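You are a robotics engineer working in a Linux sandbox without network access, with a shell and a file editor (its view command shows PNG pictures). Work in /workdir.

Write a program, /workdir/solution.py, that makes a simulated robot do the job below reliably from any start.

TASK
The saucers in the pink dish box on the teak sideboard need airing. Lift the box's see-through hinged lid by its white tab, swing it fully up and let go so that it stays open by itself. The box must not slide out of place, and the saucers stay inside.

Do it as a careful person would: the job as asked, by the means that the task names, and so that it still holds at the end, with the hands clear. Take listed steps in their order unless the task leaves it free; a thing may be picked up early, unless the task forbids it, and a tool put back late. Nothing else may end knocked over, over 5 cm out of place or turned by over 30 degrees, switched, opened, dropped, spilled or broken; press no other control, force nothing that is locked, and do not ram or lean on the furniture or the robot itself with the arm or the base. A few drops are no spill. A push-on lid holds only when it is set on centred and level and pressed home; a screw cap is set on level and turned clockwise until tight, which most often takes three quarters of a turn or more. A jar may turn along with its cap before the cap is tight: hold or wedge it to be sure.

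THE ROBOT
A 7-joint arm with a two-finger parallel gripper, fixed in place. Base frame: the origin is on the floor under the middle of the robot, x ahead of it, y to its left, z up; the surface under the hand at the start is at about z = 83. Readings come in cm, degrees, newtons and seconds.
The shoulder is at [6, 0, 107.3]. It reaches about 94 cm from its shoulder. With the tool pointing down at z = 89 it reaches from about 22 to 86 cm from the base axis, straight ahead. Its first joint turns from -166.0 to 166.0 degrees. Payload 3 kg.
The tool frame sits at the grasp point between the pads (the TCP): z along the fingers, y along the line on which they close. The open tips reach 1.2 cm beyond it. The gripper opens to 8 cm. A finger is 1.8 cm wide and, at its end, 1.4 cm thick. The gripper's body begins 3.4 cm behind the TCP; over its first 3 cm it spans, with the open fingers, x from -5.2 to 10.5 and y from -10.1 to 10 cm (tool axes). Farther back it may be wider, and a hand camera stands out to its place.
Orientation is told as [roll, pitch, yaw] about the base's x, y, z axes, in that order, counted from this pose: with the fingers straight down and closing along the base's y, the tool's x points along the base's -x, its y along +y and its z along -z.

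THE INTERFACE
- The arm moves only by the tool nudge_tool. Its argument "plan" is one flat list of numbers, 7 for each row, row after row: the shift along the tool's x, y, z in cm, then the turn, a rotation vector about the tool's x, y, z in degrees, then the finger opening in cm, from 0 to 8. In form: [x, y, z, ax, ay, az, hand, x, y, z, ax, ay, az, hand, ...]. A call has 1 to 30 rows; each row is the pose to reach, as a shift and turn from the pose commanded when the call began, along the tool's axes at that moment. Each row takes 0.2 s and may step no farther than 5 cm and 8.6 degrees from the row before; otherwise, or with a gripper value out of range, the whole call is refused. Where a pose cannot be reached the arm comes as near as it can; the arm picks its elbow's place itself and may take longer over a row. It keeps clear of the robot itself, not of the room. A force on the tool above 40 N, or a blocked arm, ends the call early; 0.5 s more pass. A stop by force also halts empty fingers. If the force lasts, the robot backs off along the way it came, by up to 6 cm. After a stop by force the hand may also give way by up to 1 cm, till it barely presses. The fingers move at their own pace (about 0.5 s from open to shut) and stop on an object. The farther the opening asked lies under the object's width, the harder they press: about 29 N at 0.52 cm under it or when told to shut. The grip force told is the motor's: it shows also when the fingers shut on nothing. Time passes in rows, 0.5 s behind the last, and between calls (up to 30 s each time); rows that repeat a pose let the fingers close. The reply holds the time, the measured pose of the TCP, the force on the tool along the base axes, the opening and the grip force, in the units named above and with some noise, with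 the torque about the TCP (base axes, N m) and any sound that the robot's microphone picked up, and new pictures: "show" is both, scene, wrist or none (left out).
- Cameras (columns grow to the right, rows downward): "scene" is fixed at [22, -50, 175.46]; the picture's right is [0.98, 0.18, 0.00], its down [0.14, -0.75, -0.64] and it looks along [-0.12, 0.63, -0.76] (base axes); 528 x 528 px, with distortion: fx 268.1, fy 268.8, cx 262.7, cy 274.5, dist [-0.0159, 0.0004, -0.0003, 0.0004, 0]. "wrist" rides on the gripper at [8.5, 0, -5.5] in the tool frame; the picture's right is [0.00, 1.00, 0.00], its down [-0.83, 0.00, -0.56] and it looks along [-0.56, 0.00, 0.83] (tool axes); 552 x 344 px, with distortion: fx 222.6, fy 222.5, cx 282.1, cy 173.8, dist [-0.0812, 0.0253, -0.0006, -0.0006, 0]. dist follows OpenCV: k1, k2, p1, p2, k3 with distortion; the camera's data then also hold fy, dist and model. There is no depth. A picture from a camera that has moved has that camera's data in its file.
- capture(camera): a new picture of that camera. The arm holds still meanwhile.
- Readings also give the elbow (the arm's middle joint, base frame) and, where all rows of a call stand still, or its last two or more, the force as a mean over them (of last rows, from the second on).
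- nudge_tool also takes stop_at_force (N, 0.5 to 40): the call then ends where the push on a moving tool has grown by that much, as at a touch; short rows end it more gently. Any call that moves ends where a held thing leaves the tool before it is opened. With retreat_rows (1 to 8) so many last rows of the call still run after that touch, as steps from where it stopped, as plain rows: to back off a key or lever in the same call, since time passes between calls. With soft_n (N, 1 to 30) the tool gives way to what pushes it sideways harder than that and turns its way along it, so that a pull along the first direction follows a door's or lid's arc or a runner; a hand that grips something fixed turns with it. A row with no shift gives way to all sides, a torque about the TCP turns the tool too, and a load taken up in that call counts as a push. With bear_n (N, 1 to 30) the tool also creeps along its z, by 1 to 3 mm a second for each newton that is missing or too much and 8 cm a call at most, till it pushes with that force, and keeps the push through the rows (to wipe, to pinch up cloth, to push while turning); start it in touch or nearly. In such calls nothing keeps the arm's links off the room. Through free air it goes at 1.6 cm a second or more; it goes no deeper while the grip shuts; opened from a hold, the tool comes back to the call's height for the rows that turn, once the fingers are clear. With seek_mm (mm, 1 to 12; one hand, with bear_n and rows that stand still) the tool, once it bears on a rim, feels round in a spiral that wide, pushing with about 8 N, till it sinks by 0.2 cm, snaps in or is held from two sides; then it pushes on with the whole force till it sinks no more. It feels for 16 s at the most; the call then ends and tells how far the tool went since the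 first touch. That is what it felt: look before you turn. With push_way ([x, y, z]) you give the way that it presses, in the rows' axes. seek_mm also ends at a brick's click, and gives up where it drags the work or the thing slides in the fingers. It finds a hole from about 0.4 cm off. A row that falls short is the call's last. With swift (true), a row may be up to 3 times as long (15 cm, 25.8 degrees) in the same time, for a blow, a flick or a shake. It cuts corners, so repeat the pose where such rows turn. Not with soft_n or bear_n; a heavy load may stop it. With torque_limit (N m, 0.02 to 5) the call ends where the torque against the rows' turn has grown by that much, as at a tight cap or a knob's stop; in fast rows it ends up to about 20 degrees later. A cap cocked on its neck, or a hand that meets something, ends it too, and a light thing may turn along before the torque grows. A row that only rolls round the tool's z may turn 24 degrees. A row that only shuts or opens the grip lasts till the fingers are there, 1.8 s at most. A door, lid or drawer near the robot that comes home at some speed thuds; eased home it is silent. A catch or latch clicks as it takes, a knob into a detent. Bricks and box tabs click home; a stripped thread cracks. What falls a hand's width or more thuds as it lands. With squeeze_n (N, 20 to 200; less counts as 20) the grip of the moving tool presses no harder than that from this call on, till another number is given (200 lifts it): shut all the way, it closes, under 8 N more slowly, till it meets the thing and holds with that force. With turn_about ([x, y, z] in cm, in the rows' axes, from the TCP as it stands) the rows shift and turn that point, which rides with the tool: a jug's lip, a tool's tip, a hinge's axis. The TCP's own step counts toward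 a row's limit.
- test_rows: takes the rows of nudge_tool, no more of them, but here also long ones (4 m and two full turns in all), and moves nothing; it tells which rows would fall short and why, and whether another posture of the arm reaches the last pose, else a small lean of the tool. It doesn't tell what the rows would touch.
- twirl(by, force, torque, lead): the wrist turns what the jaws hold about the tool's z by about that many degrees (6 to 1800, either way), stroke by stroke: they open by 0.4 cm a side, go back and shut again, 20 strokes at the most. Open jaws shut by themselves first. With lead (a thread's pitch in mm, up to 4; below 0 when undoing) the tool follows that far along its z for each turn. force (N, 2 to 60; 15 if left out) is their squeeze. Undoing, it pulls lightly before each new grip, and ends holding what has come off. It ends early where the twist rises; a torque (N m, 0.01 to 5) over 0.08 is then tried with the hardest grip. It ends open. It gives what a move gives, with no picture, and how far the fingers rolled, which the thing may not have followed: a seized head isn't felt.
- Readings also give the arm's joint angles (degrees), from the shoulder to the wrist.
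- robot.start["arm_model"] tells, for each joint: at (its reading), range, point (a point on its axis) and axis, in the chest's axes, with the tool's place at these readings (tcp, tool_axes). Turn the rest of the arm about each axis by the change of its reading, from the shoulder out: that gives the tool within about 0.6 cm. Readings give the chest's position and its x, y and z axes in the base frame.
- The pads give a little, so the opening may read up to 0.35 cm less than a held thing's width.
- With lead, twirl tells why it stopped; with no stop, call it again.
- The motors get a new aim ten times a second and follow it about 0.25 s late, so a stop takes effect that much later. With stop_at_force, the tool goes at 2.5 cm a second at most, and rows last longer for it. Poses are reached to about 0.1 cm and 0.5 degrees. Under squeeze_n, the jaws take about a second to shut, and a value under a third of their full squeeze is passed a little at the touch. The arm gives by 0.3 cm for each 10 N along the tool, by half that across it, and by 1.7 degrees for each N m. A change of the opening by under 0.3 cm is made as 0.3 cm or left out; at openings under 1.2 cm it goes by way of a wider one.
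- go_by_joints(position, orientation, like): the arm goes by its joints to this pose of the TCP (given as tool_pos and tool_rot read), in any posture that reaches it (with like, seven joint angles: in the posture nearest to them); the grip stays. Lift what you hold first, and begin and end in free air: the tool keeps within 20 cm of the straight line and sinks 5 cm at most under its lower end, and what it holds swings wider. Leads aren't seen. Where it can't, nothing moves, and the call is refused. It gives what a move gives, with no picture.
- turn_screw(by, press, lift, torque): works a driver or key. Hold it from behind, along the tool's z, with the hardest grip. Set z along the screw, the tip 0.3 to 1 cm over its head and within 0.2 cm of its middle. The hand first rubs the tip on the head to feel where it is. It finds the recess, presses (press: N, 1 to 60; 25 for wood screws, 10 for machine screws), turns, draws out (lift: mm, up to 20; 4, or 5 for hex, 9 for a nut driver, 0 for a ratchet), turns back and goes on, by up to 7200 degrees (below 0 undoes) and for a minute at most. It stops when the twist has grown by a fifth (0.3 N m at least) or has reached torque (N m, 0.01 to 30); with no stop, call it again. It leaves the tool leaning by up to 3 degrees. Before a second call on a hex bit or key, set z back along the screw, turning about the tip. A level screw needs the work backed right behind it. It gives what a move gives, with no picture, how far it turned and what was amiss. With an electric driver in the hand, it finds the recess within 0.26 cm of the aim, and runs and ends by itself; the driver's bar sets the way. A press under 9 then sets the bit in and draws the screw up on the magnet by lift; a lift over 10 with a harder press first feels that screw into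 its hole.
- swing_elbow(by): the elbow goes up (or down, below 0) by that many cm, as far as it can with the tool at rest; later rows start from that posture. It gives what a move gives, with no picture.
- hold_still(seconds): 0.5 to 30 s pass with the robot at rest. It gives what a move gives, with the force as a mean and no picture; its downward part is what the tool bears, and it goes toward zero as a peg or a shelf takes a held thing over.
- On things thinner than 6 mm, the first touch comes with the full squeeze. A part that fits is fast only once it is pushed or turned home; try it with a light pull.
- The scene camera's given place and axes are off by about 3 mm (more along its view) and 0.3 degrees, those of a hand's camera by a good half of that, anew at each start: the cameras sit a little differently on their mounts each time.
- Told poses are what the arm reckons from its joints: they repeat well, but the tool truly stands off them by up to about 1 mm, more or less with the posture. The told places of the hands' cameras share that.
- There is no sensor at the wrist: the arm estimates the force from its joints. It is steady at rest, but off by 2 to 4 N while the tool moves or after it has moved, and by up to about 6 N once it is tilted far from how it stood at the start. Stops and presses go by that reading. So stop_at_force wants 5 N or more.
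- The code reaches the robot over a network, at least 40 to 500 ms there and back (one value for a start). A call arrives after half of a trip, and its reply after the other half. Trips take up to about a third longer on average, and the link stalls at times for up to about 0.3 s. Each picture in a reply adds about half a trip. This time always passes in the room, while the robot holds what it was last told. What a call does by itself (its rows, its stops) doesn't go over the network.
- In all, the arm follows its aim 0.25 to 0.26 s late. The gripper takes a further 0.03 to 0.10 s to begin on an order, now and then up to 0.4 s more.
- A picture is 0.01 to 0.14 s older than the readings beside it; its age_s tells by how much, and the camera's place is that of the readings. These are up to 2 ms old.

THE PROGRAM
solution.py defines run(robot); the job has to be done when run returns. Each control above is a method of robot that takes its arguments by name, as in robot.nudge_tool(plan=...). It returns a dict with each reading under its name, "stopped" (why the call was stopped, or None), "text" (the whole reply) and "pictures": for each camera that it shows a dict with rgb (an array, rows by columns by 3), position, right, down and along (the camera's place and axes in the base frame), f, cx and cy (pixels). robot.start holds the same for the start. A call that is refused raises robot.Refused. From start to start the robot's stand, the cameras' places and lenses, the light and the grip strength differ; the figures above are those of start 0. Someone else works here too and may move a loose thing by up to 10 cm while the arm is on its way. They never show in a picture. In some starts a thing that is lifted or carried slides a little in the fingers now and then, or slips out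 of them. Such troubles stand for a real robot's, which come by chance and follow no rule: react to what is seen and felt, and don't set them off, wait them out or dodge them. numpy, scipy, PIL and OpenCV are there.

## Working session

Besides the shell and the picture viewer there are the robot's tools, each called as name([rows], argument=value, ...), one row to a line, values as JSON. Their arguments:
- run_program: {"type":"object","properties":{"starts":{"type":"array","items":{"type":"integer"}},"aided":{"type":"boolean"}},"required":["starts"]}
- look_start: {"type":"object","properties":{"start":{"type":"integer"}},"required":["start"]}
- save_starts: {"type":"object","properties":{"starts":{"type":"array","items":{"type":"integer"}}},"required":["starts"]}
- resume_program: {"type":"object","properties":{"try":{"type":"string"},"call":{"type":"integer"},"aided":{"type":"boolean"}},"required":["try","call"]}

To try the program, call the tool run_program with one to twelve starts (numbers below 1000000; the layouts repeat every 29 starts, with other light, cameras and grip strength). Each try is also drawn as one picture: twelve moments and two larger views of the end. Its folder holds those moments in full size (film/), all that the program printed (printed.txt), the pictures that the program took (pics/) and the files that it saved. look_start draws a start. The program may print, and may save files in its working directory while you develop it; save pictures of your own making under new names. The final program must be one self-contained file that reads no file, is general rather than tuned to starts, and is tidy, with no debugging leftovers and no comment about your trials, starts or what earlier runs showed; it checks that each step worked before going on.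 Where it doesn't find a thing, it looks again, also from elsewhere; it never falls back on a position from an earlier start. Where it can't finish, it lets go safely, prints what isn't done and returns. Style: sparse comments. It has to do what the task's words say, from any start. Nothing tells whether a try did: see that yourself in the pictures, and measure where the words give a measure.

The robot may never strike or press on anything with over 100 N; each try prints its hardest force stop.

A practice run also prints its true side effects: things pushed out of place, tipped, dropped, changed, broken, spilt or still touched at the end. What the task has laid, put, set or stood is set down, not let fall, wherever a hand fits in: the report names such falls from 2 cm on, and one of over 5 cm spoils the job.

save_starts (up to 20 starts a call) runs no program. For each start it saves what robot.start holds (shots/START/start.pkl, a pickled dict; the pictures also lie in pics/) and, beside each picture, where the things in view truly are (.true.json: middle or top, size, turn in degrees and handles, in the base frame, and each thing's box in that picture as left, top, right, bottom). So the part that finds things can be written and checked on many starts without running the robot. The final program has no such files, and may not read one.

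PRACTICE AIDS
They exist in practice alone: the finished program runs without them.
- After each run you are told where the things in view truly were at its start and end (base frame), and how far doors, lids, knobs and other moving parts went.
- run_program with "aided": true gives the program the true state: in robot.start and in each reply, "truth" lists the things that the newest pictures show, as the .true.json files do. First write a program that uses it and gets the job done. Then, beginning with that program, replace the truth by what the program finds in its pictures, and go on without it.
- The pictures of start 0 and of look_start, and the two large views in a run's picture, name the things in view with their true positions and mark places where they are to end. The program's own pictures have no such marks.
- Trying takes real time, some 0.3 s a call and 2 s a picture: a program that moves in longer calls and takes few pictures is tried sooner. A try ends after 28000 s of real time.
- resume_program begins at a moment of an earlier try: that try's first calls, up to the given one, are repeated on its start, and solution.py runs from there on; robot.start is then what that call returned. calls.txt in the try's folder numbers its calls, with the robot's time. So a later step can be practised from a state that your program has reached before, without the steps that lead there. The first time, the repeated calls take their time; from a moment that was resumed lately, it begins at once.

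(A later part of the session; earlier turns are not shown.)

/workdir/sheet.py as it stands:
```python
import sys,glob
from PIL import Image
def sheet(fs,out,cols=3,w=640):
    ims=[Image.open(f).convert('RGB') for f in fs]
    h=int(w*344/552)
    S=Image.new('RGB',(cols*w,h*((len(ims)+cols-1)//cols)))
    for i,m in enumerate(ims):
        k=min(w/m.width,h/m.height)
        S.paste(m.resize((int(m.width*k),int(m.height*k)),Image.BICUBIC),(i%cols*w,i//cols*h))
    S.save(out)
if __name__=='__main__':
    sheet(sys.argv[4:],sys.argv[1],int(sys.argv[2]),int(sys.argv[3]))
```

```bash
cd /workdir && for d in runs/00[2-8]*; do echo == $d; cut -c1-200 $d/printed.txt | tail -n 28; done | head -n 170
```

```text
== runs/002_start1
== runs/004_start2
{'name': 'pink dish box lid', 'centre': [36.7, 50.0, 105.4], 'handles': [[22.0, 50.0, 96.4]], 'moves': 'turns', 'axis': [0.0, 1.0, 0.0], 'pivot': [50.7, 50.0, 95.8], 'now': -0.0, 'shut_open': [0.0, 60
v1 1.6 [19.93, 50.07, 126.34] [-0.1, 0.0, 0.0] F [-0.4, -0.5, 1.0] T [0.0, 0.0, -0.07] w 8.0 0.1 [65.3, -6.6, 8.5, 97.7, 1.0, 88.8, 73.6] None []
v2 5.5 [7.99, 50.01, 114.37] [-45.2, 0.3, 90.0] F [0.5, -0.9, -0.6] T [0.05, -0.18, 0.02] w 8.0 0.3 [77.2, -6.8, 25.0, 120.0, -41.8, 80.7, 24.2] None []
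v3 7.0 [14.0, 49.98, 104.41] [-55.0, 0.0, 89.8] F [-0.5, -1.2, -2.2] T [-0.01, -0.27, 0.06] w 8.0 0.1 [73.6, 0.7, 24.3, 128.9, -57.8, 74.1, 37.5] None []
v4 9.2 [12.93, 50.06, 96.39] [-90.2, 0.0, 90.1] F [-1.1, -3.7, -1.8] T [-0.04, -0.41, 0.51] w 8.0 0.1 [88.6, 26.2, 19.5, 123.7, -80.4, 105.5, 61.1] None []
v5 10.7 [18.01, 50.07, 96.41] [-90.1, 0.0, 90.1] F [-0.9, -0.9, -2.1] T [-0.06, -0.51, 0.23] w 8.0 0.1 [84.7, 24.3, 17.0, 126.4, -84.6, 101.2, 60.8] None []
v6 11.8 [17.97, 50.05, 94.32] [-90.1, 0.0, 90.1] F [-1.6, -1.8, -2.4] T [0.03, -0.42, 0.27] w 8.0 0.1 [84.9, 27.3, 16.8, 125.5, -84.8, 101.4, 62.9] None []
v7 13.1 [18.04, 45.02, 98.41] [-90.0, 0.1, 90.2] F [-0.2, -1.8, -2.6] T [-0.01, -0.57, 0.18] w 8.0 0.2 [83.7, 15.4, 18.7, 136.5, -82.0, 99.8, 62.2] None []
v8 14.7 [18.0, 45.06, 95.34] [-90.3, -0.1, 109.7] F [-1.1, -1.3, -2.9] T [0.11, -0.61, 0.1] w 8.0 0.1 [82.3, 12.4, 18.1, 147.7, -100.5, 90.5, 69.2] None []
t: 14.7
tool_pos: [18.0, 45.06, 95.34]
tool_rot: [-90.3, -0.1, 109.7]
ft_force: [-1.1, -1.3, -2.9]
torque: [0.11, -0.61, 0.1]
gripper_width: 8.0
finger_force: 0.1
joint angles: [82.3, 12.4, 18.1, 147.7, -100.5, 90.5, 69.2]
elbow: [5.41, 14.69, 136.5]
joints allow a turn about the tool's z of: [50.0, -270.0]
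chest position: [0.0, -0.01, 107.29]
chest axes: [[1.0, 0.0, 0.0], [0.0, 1.0, 0.0001], [0.0, -0.0001, 1.0]]
== runs/005_start0
pre 8.7 [20.96, 50.07, 96.41] [-90.0, 0.0, 90.2] F [-0.4, 1.1, 1.5] T [-0.03, 0.21, -0.18] w 2.51 0.1 [55.5, 30.6, 44.4, 127.6, -95.6, 110.8, 60.5] None []
in 11.6 [26.08, 49.98, 96.4] [-89.9, 0.1, 90.1] F [-1.0, 1.7, -0.4] T [-0.05, 0.13, -0.27] w 2.51 0.0 [51.5, 28.7, 41.6, 128.7, -99.9, 105.7, 59.4] None []
grip 13.0 [26.05, 49.99, 96.39] [-89.9, 0.0, 90.1] F [-1.0, 1.7, -0.2] T [-0.05, 0.13, -0.26] w 0.78 28.9 [51.5, 28.8, 41.6, 128.7, -99.9, 105.8, 59.5] None []
4 14.9 [26.19, 49.98, 98.43] [-85.8, 0.0, 90.2] F [1.0, 3.3, -1.5] T [-0.06, 0.16, -0.57] w 0.78 29.1 [48.3, 23.4, 44.0, 129.8, -96.8, 99.8, 56.4] None []
4.1
8 17.2 [26.44, 50.0, 100.5] [-81.8, 0.0, 90.2] F [2.7, 3.9, -3.5] T [0.13, 0.11, -0.68] w 0.78 28.6 [45.2, 18.0, 45.9, 130.5, -93.2, 93.4, 53.0] None []
12 18.9 [26.85, 50.0, 102.55] [-77.7, 0.1, 90.2] F [2.1, 0.3, -0.8] T [-0.02, 0.44, -0.41] w 0.78 29.5 [42.1, 12.7, 47.2, 130.7, -89.2, 86.7, 49.0] None []
16 20.6 [27.36, 50.01, 104.51] [-73.9, 0.1, 90.2] F [-0.4, 0.7, -0.1] T [0.0, 0.56, -0.37] w 0.78 29.3 [39.6, 7.7, 47.6, 130.5, -84.9, 80.4, 44.7] None []
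20 22.2 [28.06, 49.99, 106.49] [-69.8, 0.0, 90.2] F [-1.1, 1.9, -1.9] T [0.1, 0.3, -0.35] w 0.78 29.3 [37.5, 3.1, 47.1, 130.0, -80.0, 74.1, 39.6] None []
24 24.0 [28.87, 49.99, 108.36] [-65.8, 0.1, 90.2] F [-0.3, 2.7, -3.3] T [-0.08, 0.34, -0.29] w 0.78 29.3 [35.9, -0.7, 45.9, 129.2, -74.9, 68.6, 34.1] None []
28 25.7 [29.86, 50.0, 110.27] [-61.7, 0.1, 90.1] F [1.2, 0.8, -2.8] T [-0.18, 0.32, -0.3] w 0.78 29.4 [34.8, -3.7, 44.1, 128.0, -69.3, 64.1, 27.9] None []
28.2
32 28.0 [30.91, 50.01, 112.02] [-57.8, 0.1, 90.1] F [-0.7, 1.1, -1.4] T [-0.14, 0.19, -0.25] w 0.78 28.9 [34.1, -5.6, 42.1, 126.5, -63.9, 60.9, 21.7] None []
36 29.6 [32.11, 50.0, 113.71] [-53.8, 0.1, 90.1] F [-1.0, 2.1, -3.3] T [-0.08, 0.35, -0.27] w 0.78 28.4 [33.5, -6.8, 40.0, 124.6, -58.2, 58.7, 15.3] None []
40 31.4 [32.47, 50.1, 114.98] [-50.8, 0.0, 90.1] F [-3.6, 3.8, 3.4] T [-0.07, 0.37, -0.21] w 0.78 29.5 [33.5, -7.4, 38.8, 123.0, -53.5, 58.1, 10.6] stopped in row 5: the force on the tool changed by a
39.3
open 33.1 [32.77, 50.02, 114.71] [-50.8, 0.0, 90.1] F [0.1, 3.7, 1.0] T [-0.34, 0.24, -0.24] w 3.0 0.1 [33.3, -7.2, 38.7, 123.2, -53.9, 57.7, 10.8] None []
back 35.4 [26.55, 49.97, 119.75] [-50.8, 0.0, 90.1] F [0.1, 1.8, 0.6] T [0.01, 0.42, -0.08] w 3.0 0.0 [37.1, -13.4, 40.9, 121.0, -45.9, 64.9, 6.8] None []
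39.3
== runs/006_start0
a 48.6 [49.94, 15.03, 119.97] [0.1, -29.9, 89.8] F [-1.4, 1.7, -1.0] T [-0.09, -0.17, -0.17] w 7.99 0.0 [33.9, -23.3, -21.9, 126.8, 22.1, 69.3, -83.6] None []
a 50.4 [49.96, 17.99, 108.03] [0.1, -49.9, 79.7] F [-1.3, 4.7, 0.1] T [-0.24, -0.01, -0.38] w 7.99 0.1 [44.0, -21.6, -31.4, 145.8, 53.2, 44.3, -104.1] None []
a 56.7 [51.97, 24.99, 138.02] [0.1, -0.1, -0.3] F [-0.7, 4.0, 2.3] T [-0.4, -0.13, -0.03] w 7.99 0.1 [29.3, 2.8, -0.9, 68.2, 0.1, 108.8, 28.7] None []
a 58.5 [51.94, 33.87, 137.93] [0.0, 5.2, -0.2] F [0.0, 3.0, -1.1] T [-0.24, 0.08, 0.12] w 7.99 0.1 [34.0, 31.0, 2.6, 23.4, 2.3, 129.7, 37.9] None []
a 59.8 [51.25, 36.14, 137.33] [0.1, 4.8, -0.2] F [0.1, 3.8, -1.0] T [-0.41, 0.13, 0.11] w 7.99 0.1 [36.1, 30.3, 2.9, 26.2, 2.0, 127.2, 40.0] None []
== runs/007_start0
38 31.2 [32.47, 50.04, 114.46] [-52.0, 0.0, 90.1] F [-5.0, 1.0, -3.7] T [-0.33, 0.2, -0.36] w 0.78 28.8 [33.4, -7.2, 39.2, 123.6, -55.5, 58.2, 12.5] None []
    0 38.0 [55.5, 50.0, 95.8] []
41 33.1 [32.85, 50.02, 115.75] [-48.9, 0.0, 90.1] F [-5.9, 1.0, -4.2] T [-0.33, 0.14, -0.27] w 0.78 28.7 [33.5, -7.8, 38.0, 122.0, -50.6, 57.9, 7.5] None []
    0.59 41.3 [54.7, 50.0, 95.8] []
44 35.1 [33.3, 50.06, 116.84] [-46.0, 0.0, 90.1] F [-6.6, 3.7, -4.4] T [-0.33, -0.02, -0.47] w 0.78 28.8 [33.5, -8.0, 36.8, 120.2, -46.4, 58.1, 3.3] None []
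    1.24 44.2 [54.1, 50.0, 95.8] [0.8]
47 36.8 [33.78, 50.04, 117.88] [-43.1, 0.0, 90.1] F [-4.5, 4.9, -4.8] T [-0.34, 0.07, -0.45] w 0.78 28.9 [33.5, -8.0, 35.7, 118.4, -42.3, 58.7, -0.8] None []
    1.86 47.1 [53.5, 50.0, 95.8] [1.3]
50 38.6 [34.46, 50.0, 118.93] [-39.9, 0.0, 90.1] F [-2.0, 3.3, -3.6] T [-0.26, 0.49, -0.33] w 0.78 29.1 [33.5, -7.6, 34.6, 116.0, -38.1, 59.8, -5.1] None []
    2.46 50.3 [52.9, 50.0, 95.8] [2.1]
52 40.2 [34.86, 50.0, 119.5] [-38.1, 0.0, 90.1] F [-3.8, 1.1, -4.8] T [-0.39, 0.44, -0.26] w 0.78 28.8 [33.4, -7.2, 34.0, 114.6, -35.9, 60.6, -7.3] None []
    2.84 52.1 [52.6, 50.0, 95.8] [2.6]
54 41.7 [35.33, 50.0, 120.11] [-36.1, 0.0, 90.1] F [-3.4, 2.6, -4.9] T [-0.14, 0.15, -0.21] w 0.78 29.0 [33.3, -6.7, 33.4, 112.9, -33.6, 61.6, -9.7] None []
    3.21 54.2 [52.2, 50.0, 95.8] [3.1]
56 43.3 [35.89, 50.0, 120.74] [-33.9, 0.0, 90.1] F [-4.3, 2.3, -6.0] T [-0.23, 0.11, -0.23] w 0.78 29.2 [33.1, -6.0, 32.8, 111.0, -31.2, 62.8, -12.2] None []
    3.57 56.2 [51.9, 50.0, 95.8] [3.7]
58 44.9 [36.37, 49.96, 121.22] [-32.1, 0.0, 90.0] F [-6.0, 3.2, -5.4] T [-0.5, -0.14, -0.36] w 0.78 29.1 [32.9, -5.3, 32.3, 109.3, -29.2, 64.0, -14.2] None []
    3.92 58.0 [51.6, 50.0, 95.8] [4.2]
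60 46.5 [36.95, 49.98, 121.73] [-30.1, 0.0, 90.0] F [-7.3, 2.9, -6.1] T [-0.55, -0.04, -0.1] w 0.78 28.7 [32.7, -4.5, 31.8, 107.4, -27.3, 65.3, -16.2] None []
    4.25 60.0 [51.3, 49.9, 95.8] [4.8]
61 47.8 [37.13, 50.03, 121.85] [-29.2, 0.0, 90.1] F [-14.8, 0.9, -8.5] T [-0.24, -0.12, -0.16] w 0.78 28.8 [32.6, -4.0, 31.6, 106.5, -26.4, 65.9, -17.0] None []
    4.25 60.0 [51.2, 50.0, 95.8] [4.9]
62 49.2 [37.47, 50.04, 122.09] [-28.0, 0.0, 90.1] F [-16.1, 2.2, -8.1] T [-0.58, 0.01, -0.39] w 0.78 29.1 [32.5, -3.4, 31.4, 105.3, -25.3, 66.7, -18.2] None []
    4.25 60.0 [51.0, 50.0, 95.8] [6.0]
open 51.5 [37.44, 50.03, 122.03] [-28.3, -0.1, 90.1] F [-3.2, 3.3, 1.4] T [-0.39, -0.02, -0.2] w 3.0 0.1 [32.5, -3.5, 31.5, 105.6, -25.7, 66.5, -17.8] None []
back 54.0 [34.16, 49.99, 129.41] [-28.3, -0.1, 90.1] F [-0.8, 1.6, 0.6] T [-0.06, 0.22, -0.15] w 3.0 0.1 [33.9, -5.2, 33.0, 96.5, -23.6, 77.2, -19.8] None []
{'name': 'pink dish box lid', 'centre': [52.0, 50.0, 112.7], 'handles': [[36.8, 50.0, 120.8]], 'moves': 'turns', 'axis': [0.0, 1.0, 0.0], 'pivot': [51.0, 50.0, 95.8], 'now': 59.2, 'shut_open': [0.0, 6
== runs/008_start0
36 30.8 [31.78, 49.99, 113.68] [-54.1, 0.0, 90.0] F [5.1, 3.1, -1.8] T [0.08, 0.32, -0.23] w 0.78 28.8 [33.7, -7.0, 40.3, 124.8, -58.3, 59.1, 15.7] None []
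    0.5 36.0 [55.4, 50.0, 95.8] [[32.5, 50.0, 113.2]] [([41.7, 50.0, 89.2], 0)]
36 32.2 [31.19, 49.96, 113.65] [-54.1, 0.0, 90.0] F [4.8, 3.9, -2.2] T [-0.05, 0.28, -0.21] w 0.78 28.7 [34.0, -7.3, 40.6, 125.0, -57.9, 59.4, 16.0] None []
    1 36.0 [54.8, 49.9, 95.8] [[32.0, 50.0, 113.2]] [([41.1, 50.0, 89.2], 0)]
36 34.0 [30.1, 49.95, 113.67] [-54.1, 0.0, 89.9] F [3.8, 0.2, -3.2] T [0.12, 0.13, -0.14] w 0.78 29.2 [34.6, -7.9, 41.2, 125.4, -57.0, 60.2, 16.3] None []
    2 36.0 [53.7, 49.9, 95.8] [[30.9, 49.9, 113.2]] [([40.0, 49.9, 89.2], 0)]
44 37.3 [31.84, 49.97, 116.64] [-46.0, 0.0, 90.0] F [4.3, 1.7, -7.0] T [-0.24, 0.11, -0.06] w 0.78 28.9 [34.5, -9.0, 37.3, 121.2, -45.8, 58.9, 4.3] None []
    3 43.7 [52.9, 49.9, 95.8] [[32.6, 50.0, 116.0]] [([39.2, 50.0, 89.2], 0)]
50 40.1 [33.22, 49.96, 118.76] [-40.0, 0.0, 90.1] F [3.1, 0.7, -7.0] T [-0.29, 0.23, 0.0] w 0.78 28.5 [34.5, -8.6, 34.7, 117.1, -37.8, 60.2, -4.1] None []
    4 49.7 [51.9, 50.0, 95.8] [[33.8, 49.9, 118.1]] [([38.2, 49.9, 89.2], 0)]
56 42.7 [34.63, 49.96, 120.53] [-34.2, 0.0, 89.8] F [3.4, 0.7, -7.5] T [-0.34, 0.24, -0.11] w 0.78 29.0 [34.2, -7.0, 32.8, 112.1, -31.1, 63.2, -10.8] None []
    5 55.5 [50.9, 49.9, 95.8] [[35.2, 49.9, 119.8]] [([37.2, 49.9, 89.2], 0)]
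59 44.5 [35.18, 49.94, 121.42] [-31.0, 0.0, 89.6] F [2.4, 1.5, -6.9] T [-0.11, 0.18, -0.09] w 0.78 29.2 [34.0, -6.0, 32.1, 109.2, -27.7, 65.5, -13.9] None []
    5.8 58.8 [50.0, 49.8, 95.8] [[35.7, 49.9, 120.7]] [([36.3, 49.9, 89.2], 0)]
60 45.8 [35.59, 49.98, 121.68] [-30.1, 0.1, 89.7] F [3.1, 1.0, -8.4] T [-0.3, 0.25, -0.36] w 0.78 28.5 [33.9, -5.5, 31.8, 108.2, -27.0, 66.0, -15.0] None []
    5.8 59.8 [50.0, 49.8, 95.8] [[36.1, 49.9, 120.9]] [([36.3, 49.9, 89.2], 0)]
61 47.2 [35.87, 50.0, 121.79] [-29.5, 0.0, 89.7] F [-3.3, -0.1, -11.8] T [-0.4, -0.19, -0.14] w 0.78 28.8 [33.8, -5.1, 31.6, 107.6, -26.4, 66.3, -15.6] None []
    5.8 60.0 [50.1, 49.9, 95.8] [[36.3, 50.0, 121.0]] [([36.3, 50.0, 89.3], 0)]
60 48.6 [35.73, 49.99, 121.73] [-29.8, -0.1, 89.7] F [1.2, 2.2, -6.2] T [-0.26, 0.11, -0.05] w 0.78 29.1 [33.8, -5.4, 31.7, 108.0, -26.7, 66.0, -15.3] None []
    5.6 60.0 [50.1, 49.9, 95.8] [[36.2, 50.0, 121.0]] [([36.4, 50.0, 89.2], 0)]
open 50.4 [35.73, 49.99, 121.74] [-29.9, -0.1, 89.7] F [-0.7, 1.1, -1.9] T [-0.24, 0.01, 0.14] w 3.0 0.0 [33.8, -5.3, 31.7, 107.9, -26.7, 66.0, -15.3] None []
{'name': 'pink dish box lid', 'centre': [51.4, 49.9, 112.7], 'handles': [[36.2, 50.0, 121.0]], 'moves': 'turns', 'axis': [0.01, 1.0, 0.0], 'pivot': [50.1, 49.9, 95.8], 'now': 60.0, 'shut_open': [0.0, 
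{'name': 'pink dish box lid', 'centre': [51.4, 49.9, 112.7], 'handles': [[36.2, 50.0, 121.0]], 'moves': 'turns', 'axis': [0.01, 1.0, 0.0], 'pivot': [50.1, 49.9, 95.8], 'now': 60.0, 'shut_open': [0.0, cut: runs/002_start1/printed.txt: No such file or directory
```

run_program(starts=[203,317,431,545,659,773,887,1001,1115,1229])

```text
start 203: the program ran to its end; ended at 52 s after 26 calls; force stops 0; side effects: none; picture: runs/012_start203/film.png
truly, at the start (base frame, cm): pink dish box lid middle [41.7, 50.0, 105.4], turned to -0.0 degrees (shut 0.0, open 60.0); back blind slat middle [67.0, 31.9, 145.5], turned to 0.0 degrees (shut -2.0, open 70.0); back blind slat middle [67.0, 39.6, 145.5], turned to 0.0 degrees (shut -2.0, open 70.0); back blind slat middle [67.0, 24.3, 145.5], turned to 0.0 degrees (shut -2.0, open 70.0); back blind slat middle [67.0, 47.2, 145.5], turned to 0.0 degrees (shut -2.0, open 70.0); back blind slat middle [67.0, 16.6, 145.5], turned to 0.0 degrees (shut -2.0, open 70.0); back blind slat middle [67.0, 54.9, 145.5], turned to 0.0 degrees (shut -2.0, open 70.0); back blind slat middle [67.0, 9.0, 145.5], turned to 0.0 degrees (shut -2.0, open 70.0); back blind slat middle [67.0, 62.5, 145.5], turned to 0.0 degrees (shut -2.0, open 70.0)
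truly, at the end (base frame, cm): pink dish box lid middle [52.7, 50.0, 112.7], turned to 59.8 degrees (shut 0.0, open 60.0)
truly, parts that move: pink dish box lid turns from 0 (shut) to 60 (open) degrees: -0 at the start, -0 to 59.8 on the way, 59.8 at the end; back blind slat turns from -2 (shut) to 70 (open) degrees: 0 at the start, 0 to 11.9 on the way, 11.9 at the end; back blind slat turns from -2 (shut) to 70 (open) degrees: 0 at the start, 0 to 11.9 on the way, 11.9 at the end; back blind slat turns from -2 (shut) to 70 (open) degrees: 0 at the start, 0 to 11.9 on the way, 11.9 at the end; back blind slat turns from -2 (shut) to 70 (open) degrees: 0 at the start, 0 to 11.9 on the way, 11.9 at the end; back blind slat turns from -2 (shut) to 70 (open) degrees: 0 at the start, 0 to 11.9 on the way, 11.9 at the end; back blind slat turns from -2 (shut) to 70 (open) degrees: 0 at the start, 0 to 11.9 on the way, 11.9 at the end; back blind slat turns from -2 (shut) to 70 (open) degrees: 0 at the start, 0 to 0 on the way, 0 at the end
The lid stands at 60.0 degrees; the box has moved 4.2 cm.
Done: the lid stays fully up by itself.

start 317: the program ran to its end; ended at 55 s after 26 calls; force stops 0; side effects: none; picture: runs/012_start317/film.png
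truly, at the start (base frame, cm): pink dish box lid middle [36.7, 50.0, 105.4], turned to -0.0 degrees (shut 0.0, open 60.0); back blind slat middle [62.0, 31.9, 145.5], turned to 0.0 degrees (shut -2.0, open 70.0); back blind slat middle [62.0, 39.6, 145.5], turned to 0.0 degrees (shut -2.0, open 70.0); back blind slat middle [62.0, 24.3, 145.5], turned to 0.0 degrees (shut -2.0, open 70.0); back blind slat middle [62.0, 47.2, 145.5], turned to 0.0 degrees (shut -2.0, open 70.0); back blind slat middle [62.0, 16.6, 145.5], turned to 0.0 degrees (shut -2.0, open 70.0); back blind slat middle [62.0, 54.9, 145.5], turned to 0.0 degrees (shut -2.0, open 70.0)
truly, at the end (base frame, cm): pink dish box lid middle [47.6, 49.9, 112.7], turned to 59.5 degrees (shut 0.0, open 60.0)
truly, parts that move: pink dish box lid turns from 0 (shut) to 60 (open) degrees: -0 at the start, -0 to 59.6 on the way, 59.5 at the end; back blind slat turns from -2 (shut) to 70 (open) degrees: 0 at the start, 0 to 11.8 on the way, 11.8 at the end; back blind slat turns from -2 (shut) to 70 (open) degrees: 0 at the start, 0 to 11.8 on the way, 11.8 at the end; back blind slat turns from -2 (shut) to 70 (open) degrees: 0 at the start, 0 to 11.8 on the way, 11.8 at the end; back blind slat turns from -2 (shut) to 70 (open) degrees: 0 at the start, 0 to 11.8 on the way, 11.8 at the end; back blind slat turns from -2 (shut) to 70 (open) degrees: 0 at the start, 0 to 11.8 on the way, 11.8 at the end; back blind slat turns from -2 (shut) to 70 (open) degrees: 0 at the start, 0 to 11.8 on the way, 11.8 at the end; back blind slat turns from -2 (shut) to 70 (open) degrees: 0 at the start, 0 to 11.8 on the way, 11.8 at the end
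The lid stands at 59.8 degrees; the box has moved 4.2 cm.
Done: the lid stays fully up by itself.

start 431: the program ran to its end; ended at 51 s after 26 calls; force stops 0; side effects: none; picture: runs/012_start431/film.png
truly, at the start (base frame, cm): pink dish box lid middle [36.7, 55.0, 105.4], turned to -0.0 degrees (shut 0.0, open 60.0)
truly, at the end (base frame, cm): pink dish box lid middle [47.6, 54.9, 112.7], turned to 60.0 degrees (shut 0.0, open 60.0)
truly, parts that move: pink dish box lid turns from 0 (shut) to 60 (open) degrees: -0 at the start, -0 to 60 on the way, 60 at the end; back blind slat turns from -2 (shut) to 70 (open) degrees: 0 at the start, 0 to 5.8 on the way, 5.8 at the end; back blind slat turns from -2 (shut) to 70 (open) degrees: 0 at the start, 0 to 5.8 on the way, 5.8 at the end; back blind slat turns from -2 (shut) to 70 (open) degrees: 0 at the start, 0 to 5.8 on the way, 5.8 at the end; back blind slat turns from -2 (shut) to 70 (open) degrees: 0 at the start, 0 to 5.8 on the way, 5.8 at the end; back blind slat turns from -2 (shut) to 70 (open) degrees: 0 at the start, 0 to 5.8 on the way, 5.8 at the end; back blind slat turns from -2 (shut) to 70 (open) degrees: 0 at the start, 0 to 5.8 on the way, 5.8 at the end; back blind slat turns from -2 (shut) to 70 (open) degrees: 0 at the start, 0 to 5.8 on the way, 5.8 at the end
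The lid stands at 59.9 degrees; the box has moved 4.3 cm.
Done: the lid stays fully up by itself.

start 545: the program ran to its end; ended at 53 s after 26 calls; force stops 0; side effects: none; picture: runs/012_start545/film.png
truly, at the start (base frame, cm): pink dish box lid middle [36.7, 55.0, 105.4], turned to -0.0 degrees (shut 0.0, open 60.0); back blind slat middle [62.0, 14.0, 145.5], turned to 0.0 degrees (shut -2.0, open 70.0); back blind slat middle [62.0, 21.6, 145.5], turned to 0.0 degrees (shut -2.0, open 70.0); back blind slat middle [62.0, 6.3, 145.5], turned to 0.0 degrees (shut -2.0, open 70.0); back blind slat middle [62.0, 29.3, 145.5], turned to 0.0 degrees (shut -2.0, open 70.0); back blind slat middle [62.0, -1.3, 145.5], turned to 0.0 degrees (shut -2.0, open 70.0); back blind slat middle [62.0, 36.9, 145.5], turned to 0.0 degrees (shut -2.0, open 70.0); back blind slat middle [62.0, -9.0, 145.5], turned to 0.0 degrees (shut -2.0, open 70.0); first back window middle [77.9, 22.4, 140.7], turned to 0.0 degrees (shut 0.0, open 60.0); back blind slat middle [62.0, 44.6, 145.5], turned to 0.0 degrees (shut -2.0, open 70.0); back blind slat middle [62.0, -16.6, 145.5], turned to 0.0 degrees (shut -2.0, open 70.0); back blind slat middle [62.0, 52.2, 145.5], turned to 0.0 degrees (shut -2.0, open 70.0); back blind slat middle [62.0, -24.2, 145.5], turned to 0.0 degrees (shut -2.0, open 70.0)
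truly, at the end (base frame, cm): pink dish box lid middle [47.6, 54.9, 112.7], turned to 59.5 degrees (shut 0.0, open 60.0)
truly, parts that move: pink dish box lid turns from 0 (shut) to 60 (open) degrees: -0 at the start, -0 to 59.5 on the way, 59.5 at the end; back blind slat turns from -2 (shut) to 70 (open) degrees: 0 at the start, 0 to 0 on the way, 0 at the end; back blind slat turns from -2 (shut) to 70 (open) degrees: 0 at the start, 0 to 9.8 on the way, 9.8 at the end; back blind slat turns from -2 (shut) to 70 (open) degrees: 0 at the start, 0 to 0 on the way, 0 at the end; back blind slat turns from -2 (shut) to 70 (open) degrees: 0 at the start, 0 to 9.8 on the way, 9.8 at the end; back blind slat turns from -2 (shut) to 70 (open) degrees: 0 at the start, 0 to 0 on the way, 0 at the end; back blind slat turns from -2 (shut) to 70 (open) degrees: 0 at the start, 0 to 9.8 on the way, 9.8 at the end; back blind slat turns from -2 (shut) to 70 (open) degrees: 0 at the start, 0 to 0 on the way, 0 at the end
The lid stands at 59.4 degrees; the box has moved 4.2 cm.
Done: the lid stays fully up by itself.

start 659: the program ran to its end; ended at 59 s after 26 calls; force stops 0; side effects: none; picture: runs/012_start659/film.png
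truly, at the start (base frame, cm): pink dish box lid middle [36.7, 55.0, 105.4], turned to -0.0 degrees (shut 0.0, open 60.0); back blind slat middle [62.0, 29.3, 145.5], turned to 0.0 degrees (shut -2.0, open 70.0); back blind slat middle [62.0, 36.9, 145.5], turned to 0.0 degrees (shut -2.0, open 70.0); back blind slat middle [62.0, 21.6, 145.5], turned to 0.0 degrees (shut -2.0, open 70.0); back blind slat middle [62.0, 44.6, 145.5], turned to 0.0 degrees (shut -2.0, open 70.0); back blind slat middle [62.0, 14.0, 145.5], turned to 0.0 degrees (shut -2.0, open 70.0); back blind slat middle [62.0, 52.2, 145.5], turned to 0.0 degrees (shut -2.0, open 70.0); back blind slat middle [62.0, 6.4, 145.5], turned to 0.0 degrees (shut -2.0, open 70.0)
truly, at the end (base frame, cm): pink dish box lid middle [47.6, 55.1, 112.7], turned to 60.0 degrees (shut 0.0, open 60.0)
truly, parts that move: pink dish box lid turns from 0 (shut) to 60 (open) degrees: -0 at the start, -0 to 60 on the way, 60 at the end; back blind slat turns from -2 (shut) to 70 (open) degrees: 0 at the start, 0 to 5.9 on the way, 5.9 at the end; back blind slat turns from -2 (shut) to 70 (open) degrees: 0 at the start, 0 to 5.9 on the way, 5.9 at the end; back blind slat turns from -2 (shut) to 70 (open) degrees: 0 at the start, 0 to 5.9 on the way, 5.9 at the end; back blind slat turns from -2 (shut) to 70 (open) degrees: 0 at the start, 0 to 5.9 on the way, 5.9 at the end; back blind slat turns from -2 (shut) to 70 (open) degrees: 0 at the start, 0 to 0 on the way, 0 at the end; back blind slat turns from -2 (shut) to 70 (open) degrees: 0 at the start, 0 to 5.9 on the way, 5.9 at the end; back blind slat turns from -2 (shut) to 70 (open) degrees: 0 at the start, 0 to 0 on the way, 0 at the end
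The lid stands at 59.8 degrees; the box has moved 4.3 cm.
Done: the lid stays fully up by itself.

start 773: the program ran to its end; ended at 53 s after 26 calls; force stops 0; side effects: none; picture: runs/012_start773/film.png
truly, at the start (base frame, cm): pink dish box lid middle [36.7, 55.0, 105.4], turned to -0.0 degrees (shut 0.0, open 60.0); back blind slat middle [62.0, 21.6, 145.5], turned to 0.0 degrees (shut -2.0, open 70.0); back blind slat middle [62.0, 29.3, 145.5], turned to 0.0 degrees (shut -2.0, open 70.0); back blind slat middle [62.0, 14.0, 145.5], turned to 0.0 degrees (shut -2.0, open 70.0); back blind slat middle [62.0, 36.9, 145.5], turned to 0.0 degrees (shut -2.0, open 70.0); back blind slat middle [62.0, 6.3, 145.5], turned to 0.0 degrees (shut -2.0, open 70.0); back blind slat middle [62.0, 44.6, 145.5], turned to 0.0 degrees (shut -2.0, open 70.0); back blind slat middle [62.0, -1.3, 145.5], turned to 0.0 degrees (shut -2.0, open 70.0); first back window middle [77.9, 22.4, 140.7], turned to 0.0 degrees (shut 0.0, open 60.0); back blind slat middle [62.0, 52.2, 145.5], turned to 0.0 degrees (shut -2.0, open 70.0); back blind slat middle [62.0, -9.0, 145.5], turned to 0.0 degrees (shut -2.0, open 70.0); back blind slat middle [62.0, 59.9, 145.5], turned to 0.0 degrees (shut -2.0, open 70.0)
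truly, at the end (base frame, cm): pink dish box lid middle [47.8, 54.9, 112.7], turned to 59.2 degrees (shut 0.0, open 60.0)
truly, parts that move: pink dish box lid turns from 0 (shut) to 60 (open) degrees: -0 at the start, -0 to 59.2 on the way, 59.2 at the end; back blind slat turns from -2 (shut) to 70 (open) degrees: 0 at the start, 0 to 17.1 on the way, 17.1 at the end; back blind slat turns from -2 (shut) to 70 (open) degrees: 0 at the start, 0 to 17.1 on the way, 17.1 at the end; back blind slat turns from -2 (shut) to 70 (open) degrees: 0 at the start, 0 to 0 on the way, 0 at the end; back blind slat turns from -2 (shut) to 70 (open) degrees: 0 at the start, 0 to 17.1 on the way, 17.1 at the end; back blind slat turns from -2 (shut) to 70 (open) degrees: 0 at the start, 0 to 0 on the way, 0 at the end; back blind slat turns from -2 (shut) to 70 (open) degrees: 0 at the start, 0 to 17.1 on the way, 17.1 at the end; back blind slat turns from -2 (shut) to 70 (open) degrees: 0 at the start, 0 to 0 on the way, 0 at the end
The lid stands at 59.6 degrees; the box has moved 4.0 cm.
Done: the lid stays fully up by itself.

start 887: the program ran to its end; ended at 23 s after 16 calls; force stops 0; side effects: none; picture: runs/012_start887/film.png
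truly, at the start (base frame, cm): pink dish box lid middle [36.7, 55.0, 105.4], turned to -0.0 degrees (shut 0.0, open 60.0)
truly, at the end (base frame, cm): pink dish box lid middle [36.7, 55.0, 105.4], turned to -0.0 degrees (shut 0.0, open 60.0)
truly, parts that move: pink dish box lid turns from 0 (shut) to 60 (open) degrees: -0 at the start, -0 to -0 on the way, -0 at the end; back blind slat turns from -2 (shut) to 70 (open) degrees: 0 at the start, 0 to 0 on the way, 0 at the end; back blind slat turns from -2 (shut) to 70 (open) degrees: 0 at the start, 0 to 0 on the way, 0 at the end; back blind slat turns from -2 (shut) to 70 (open) degrees: 0 at the start, 0 to 0 on the way, 0 at the end
A move ended early: a pose is out of reach
A move ended early: a pose is out of reach
A move ended early: a pose is out of reach
A move ended early: a pose is out of reach
A move ended early: a pose is out of reach
A move ended early: a pose is out of reach
Not done: the arm could not go on (a pose is out of reach), and the lid is not known to be open.

start 1001: the program ran to its end; ended at 50 s after 26 calls; force stops 0; side effects: none; picture: runs/012_start1001/film.png
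truly, at the start (base frame, cm): pink dish box lid middle [36.7, 55.0, 105.4], turned to -0.0 degrees (shut 0.0, open 60.0)
truly, at the end (base frame, cm): pink dish box lid middle [47.5, 55.0, 112.7], turned to 60.0 degrees (shut 0.0, open 60.0)
truly, parts that move: pink dish box lid turns from 0 (shut) to 60 (open) degrees: -0 at the start, -0 to 60 on the way, 60 at the end; back blind slat turns from -2 (shut) to 70 (open) degrees: 0 at the start, 0 to 3.1 on the way, 3.1 at the end; back blind slat turns from -2 (shut) to 70 (open) degrees: 0 at the start, 0 to 3.1 on the way, 3.1 at the end; back blind slat turns from -2 (shut) to 70 (open) degrees: 0 at the start, 0 to 3.1 on the way, 3.1 at the end; back blind slat turns from -2 (shut) to 70 (open) degrees: 0 at the start, 0 to 3.1 on the way, 3.1 at the end; back blind slat turns from -2 (shut) to 70 (open) degrees: 0 at the start, 0 to 3.1 on the way, 3.1 at the end; back blind slat turns from -2 (shut) to 70 (open) degrees: 0 at the start, 0 to 3.1 on the way, 3.1 at the end; back blind slat turns from -2 (shut) to 70 (open) degrees: 0 at the start, 0 to 3.1 on the way, 3.1 at the end
The lid stands at 60.0 degrees; the box has moved 4.4 cm.
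Done: the lid stays fully up by itself.

start 1115: the program ran to its end; ended at 48 s after 25 calls; force stops 0; side effects: none; picture: runs/012_start1115/film.png
truly, at the start (base frame, cm): pink dish box lid middle [36.7, 55.0, 105.4], turned to -0.0 degrees (shut 0.0, open 60.0)
truly, at the end (base frame, cm): pink dish box lid middle [47.5, 55.0, 112.7], turned to 59.0 degrees (shut 0.0, open 60.0)
truly, parts that move: pink dish box lid turns from 0 (shut) to 60 (open) degrees: -0 at the start, -0 to 59 on the way, 59 at the end; back blind slat turns from -2 (shut) to 70 (open) degrees: 0 at the start, 0 to 9.6 on the way, 9.6 at the end; back blind slat turns from -2 (shut) to 70 (open) degrees: 0 at the start, 0 to 9.6 on the way, 9.6 at the end; back blind slat turns from -2 (shut) to 70 (open) degrees: 0 at the start, 0 to 9.6 on the way, 9.6 at the end; back blind slat turns from -2 (shut) to 70 (open) degrees: 0 at the start, 0 to 9.6 on the way, 9.6 at the end; back blind slat turns from -2 (shut) to 70 (open) degrees: 0 at the start, 0 to 9.6 on the way, 9.6 at the end; back blind slat turns from -2 (shut) to 70 (open) degrees: 0 at the start, 0 to 9.6 on the way, 9.6 at the end; back blind slat turns from -2 (shut) to 70 (open) degrees: 0 at the start, 0 to 9.6 on the way, 9.6 at the end
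The lid stands at 58.9 degrees; the box has moved 4.0 cm.
Done: the lid stays fully up by itself.

start 1229: the program ran to its end; ended at 52 s after 26 calls; force stops 0; side effects: none; picture: runs/012_start1229/film.png
truly, at the start (base frame, cm): pink dish box lid middle [36.7, 50.0, 105.4], turned to -0.0 degrees (shut 0.0, open 60.0)
truly, at the end (base frame, cm): pink dish box lid middle [47.6, 50.0, 112.7], turned to 59.8 degrees (shut 0.0, open 60.0)
truly, parts that move: pink dish box lid turns from 0 (shut) to 60 (open) degrees: -0 at the start, -0 to 60 on the way, 59.8 at the end; back blind slat turns from -2 (shut) to 70 (open) degrees: 0 at the start, 0 to 9.7 on the way, 9.7 at the end; back blind slat turns from -2 (shut) to 70 (open) degrees: 0 at the start, 0 to 9.7 on the way, 9.7 at the end; back blind slat turns from -2 (shut) to 70 (open) degrees: 0 at the start, 0 to 9.7 on the way, 9.7 at the end; back blind slat turns from -2 (shut) to 70 (open) degrees: 0 at the start, 0 to 9.7 on the way, 9.7 at the end; back blind slat turns from -2 (shut) to 70 (open) degrees: 0 at the start, 0 to 9.7 on the way, 9.7 at the end; back blind slat turns from -2 (shut) to 70 (open) degrees: 0 at the start, 0 to 9.7 on the way, 9.7 at the end; back blind slat turns from -2 (shut) to 70 (open) degrees: 0 at the start, 0 to 9.7 on the way, 9.7 at the end
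The lid stands at 60.0 degrees; the box has moved 4.3 cm.
Done: the lid stays fully up by itself.
```

```bash
cd /workdir
cat runs/012_start887/calls.txt; ls runs/012_start887/pics; cat runs/012_start887/pics/000_wrist.json; python3 sheet.py /tmp/s887.png 3 500 runs/012_start887/pics/*.png
```

```text
1 2.4 s nudge_tool
2 3.8 s nudge_tool
3 4.9 s nudge_tool
4 5.2 s capture
5 7.7 s nudge_tool
6 10.1 s nudge_tool
7 11.1 s nudge_tool
8 12.2 s nudge_tool
9 12.5 s capture
10 15.0 s nudge_tool
11 16.7 s nudge_tool
12 17.7 s nudge_tool
13 18.1 s capture
14 20.3 s nudge_tool
15 22.0 s nudge_tool
16 23.0 s nudge_tool
000_scene.json
000_scene.png
000_wrist.json
000_wrist.png
004_wrist.json
004_wrist.png
011_wrist.json
011_wrist.png
016_wrist.json
016_wrist.png
{"position": [-22.35, 46.44, 139.23], "right": [-0.0001, 1.0, -0.0001], "down": [0.8268, 0.0002, 0.5624], "along": [0.5624, -0.0, -0.8268], "f": 222.6, "cx": 282.1, "cy": 173.8, "fy": 222.5, "dist": [-0.0812, 0.0253, -0.0006, -0.0006, 0], "model": "radial", "age_s": 0.051}
```

View /workdir/runs/012_start887/film.png

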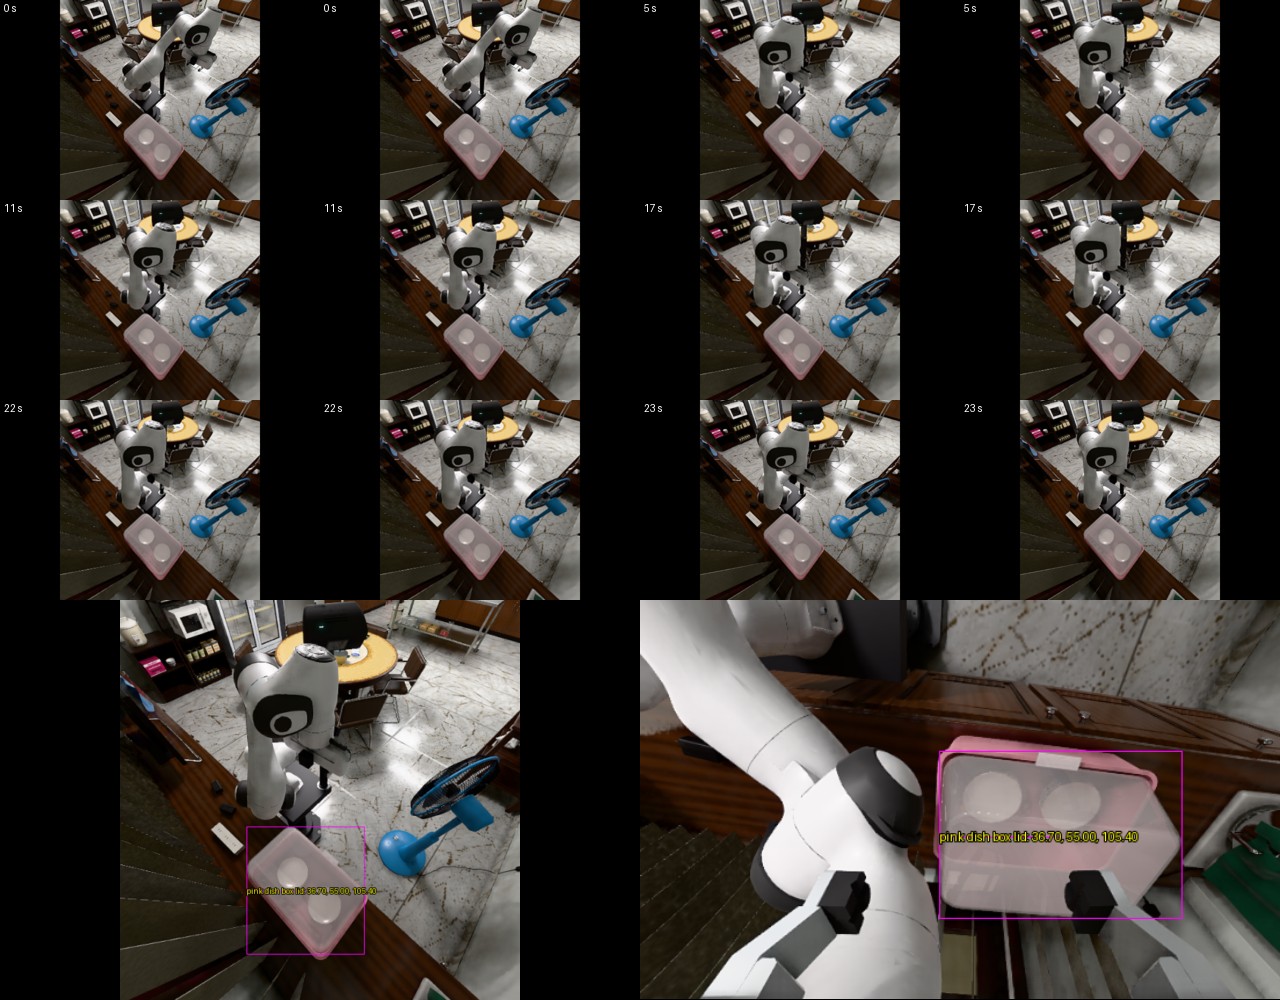

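View /tmp/s887.png

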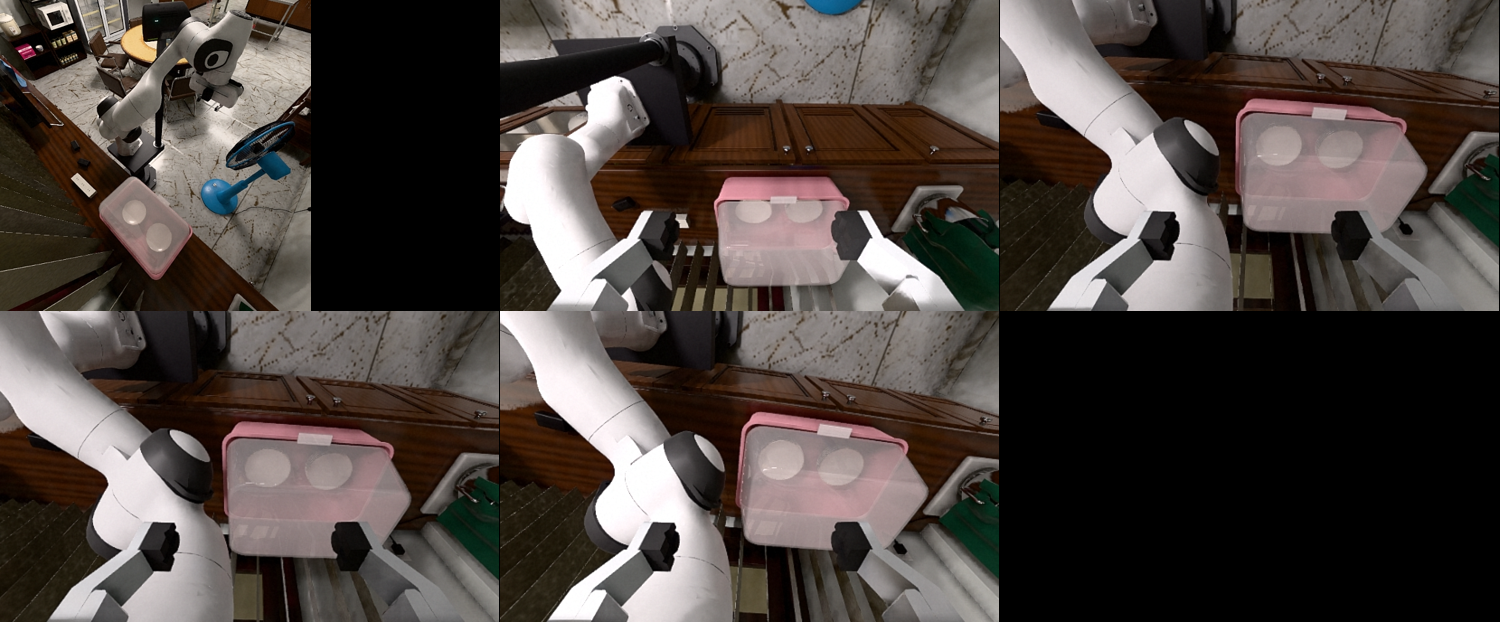

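save_starts(starts=[887,40,41,42,43,44,45,46,47,48,49,50,51,52,53,54,55,56,57,58])

```text
shots/887: start.pkl, pics/000_scene.true.json, pics/000_wrist.true.json
shots/40: start.pkl, pics/000_scene.true.json, pics/000_wrist.true.json
shots/41: start.pkl, pics/000_scene.true.json, pics/000_wrist.true.json
shots/42: start.pkl, pics/000_scene.true.json, pics/000_wrist.true.json
shots/43: start.pkl, pics/000_scene.true.json, pics/000_wrist.true.json
shots/44: start.pkl, pics/000_scene.true.json, pics/000_wrist.true.json
shots/45: start.pkl, pics/000_scene.true.json, pics/000_wrist.true.json
shots/46: start.pkl, pics/000_scene.true.json, pics/000_wrist.true.json
shots/47: start.pkl, pics/000_scene.true.json, pics/000_wrist.true.json
shots/48: start.pkl, pics/000_scene.true.json, pics/000_wrist.true.json
shots/49: start.pkl, pics/000_scene.true.json, pics/000_wrist.true.json
shots/50: start.pkl, pics/000_scene.true.json, pics/000_wrist.true.json
shots/51: start.pkl, pics/000_scene.true.json, pics/000_wrist.true.json
shots/52: start.pkl, pics/000_scene.true.json, pics/000_wrist.true.json
shots/53: start.pkl, pics/000_scene.true.json, pics/000_wrist.true.json
shots/54: start.pkl, pics/000_scene.true.json, pics/000_wrist.true.json
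shots/55: start.pkl, pics/000_scene.true.json, pics/000_wrist.true.json
shots/56: start.pkl, pics/000_scene.true.json, pics/000_wrist.true.json
shots/57: start.pkl, pics/000_scene.true.json, pics/000_wrist.true.json
shots/58: start.pkl, pics/000_scene.true.json, pics/000_wrist.true.json
```

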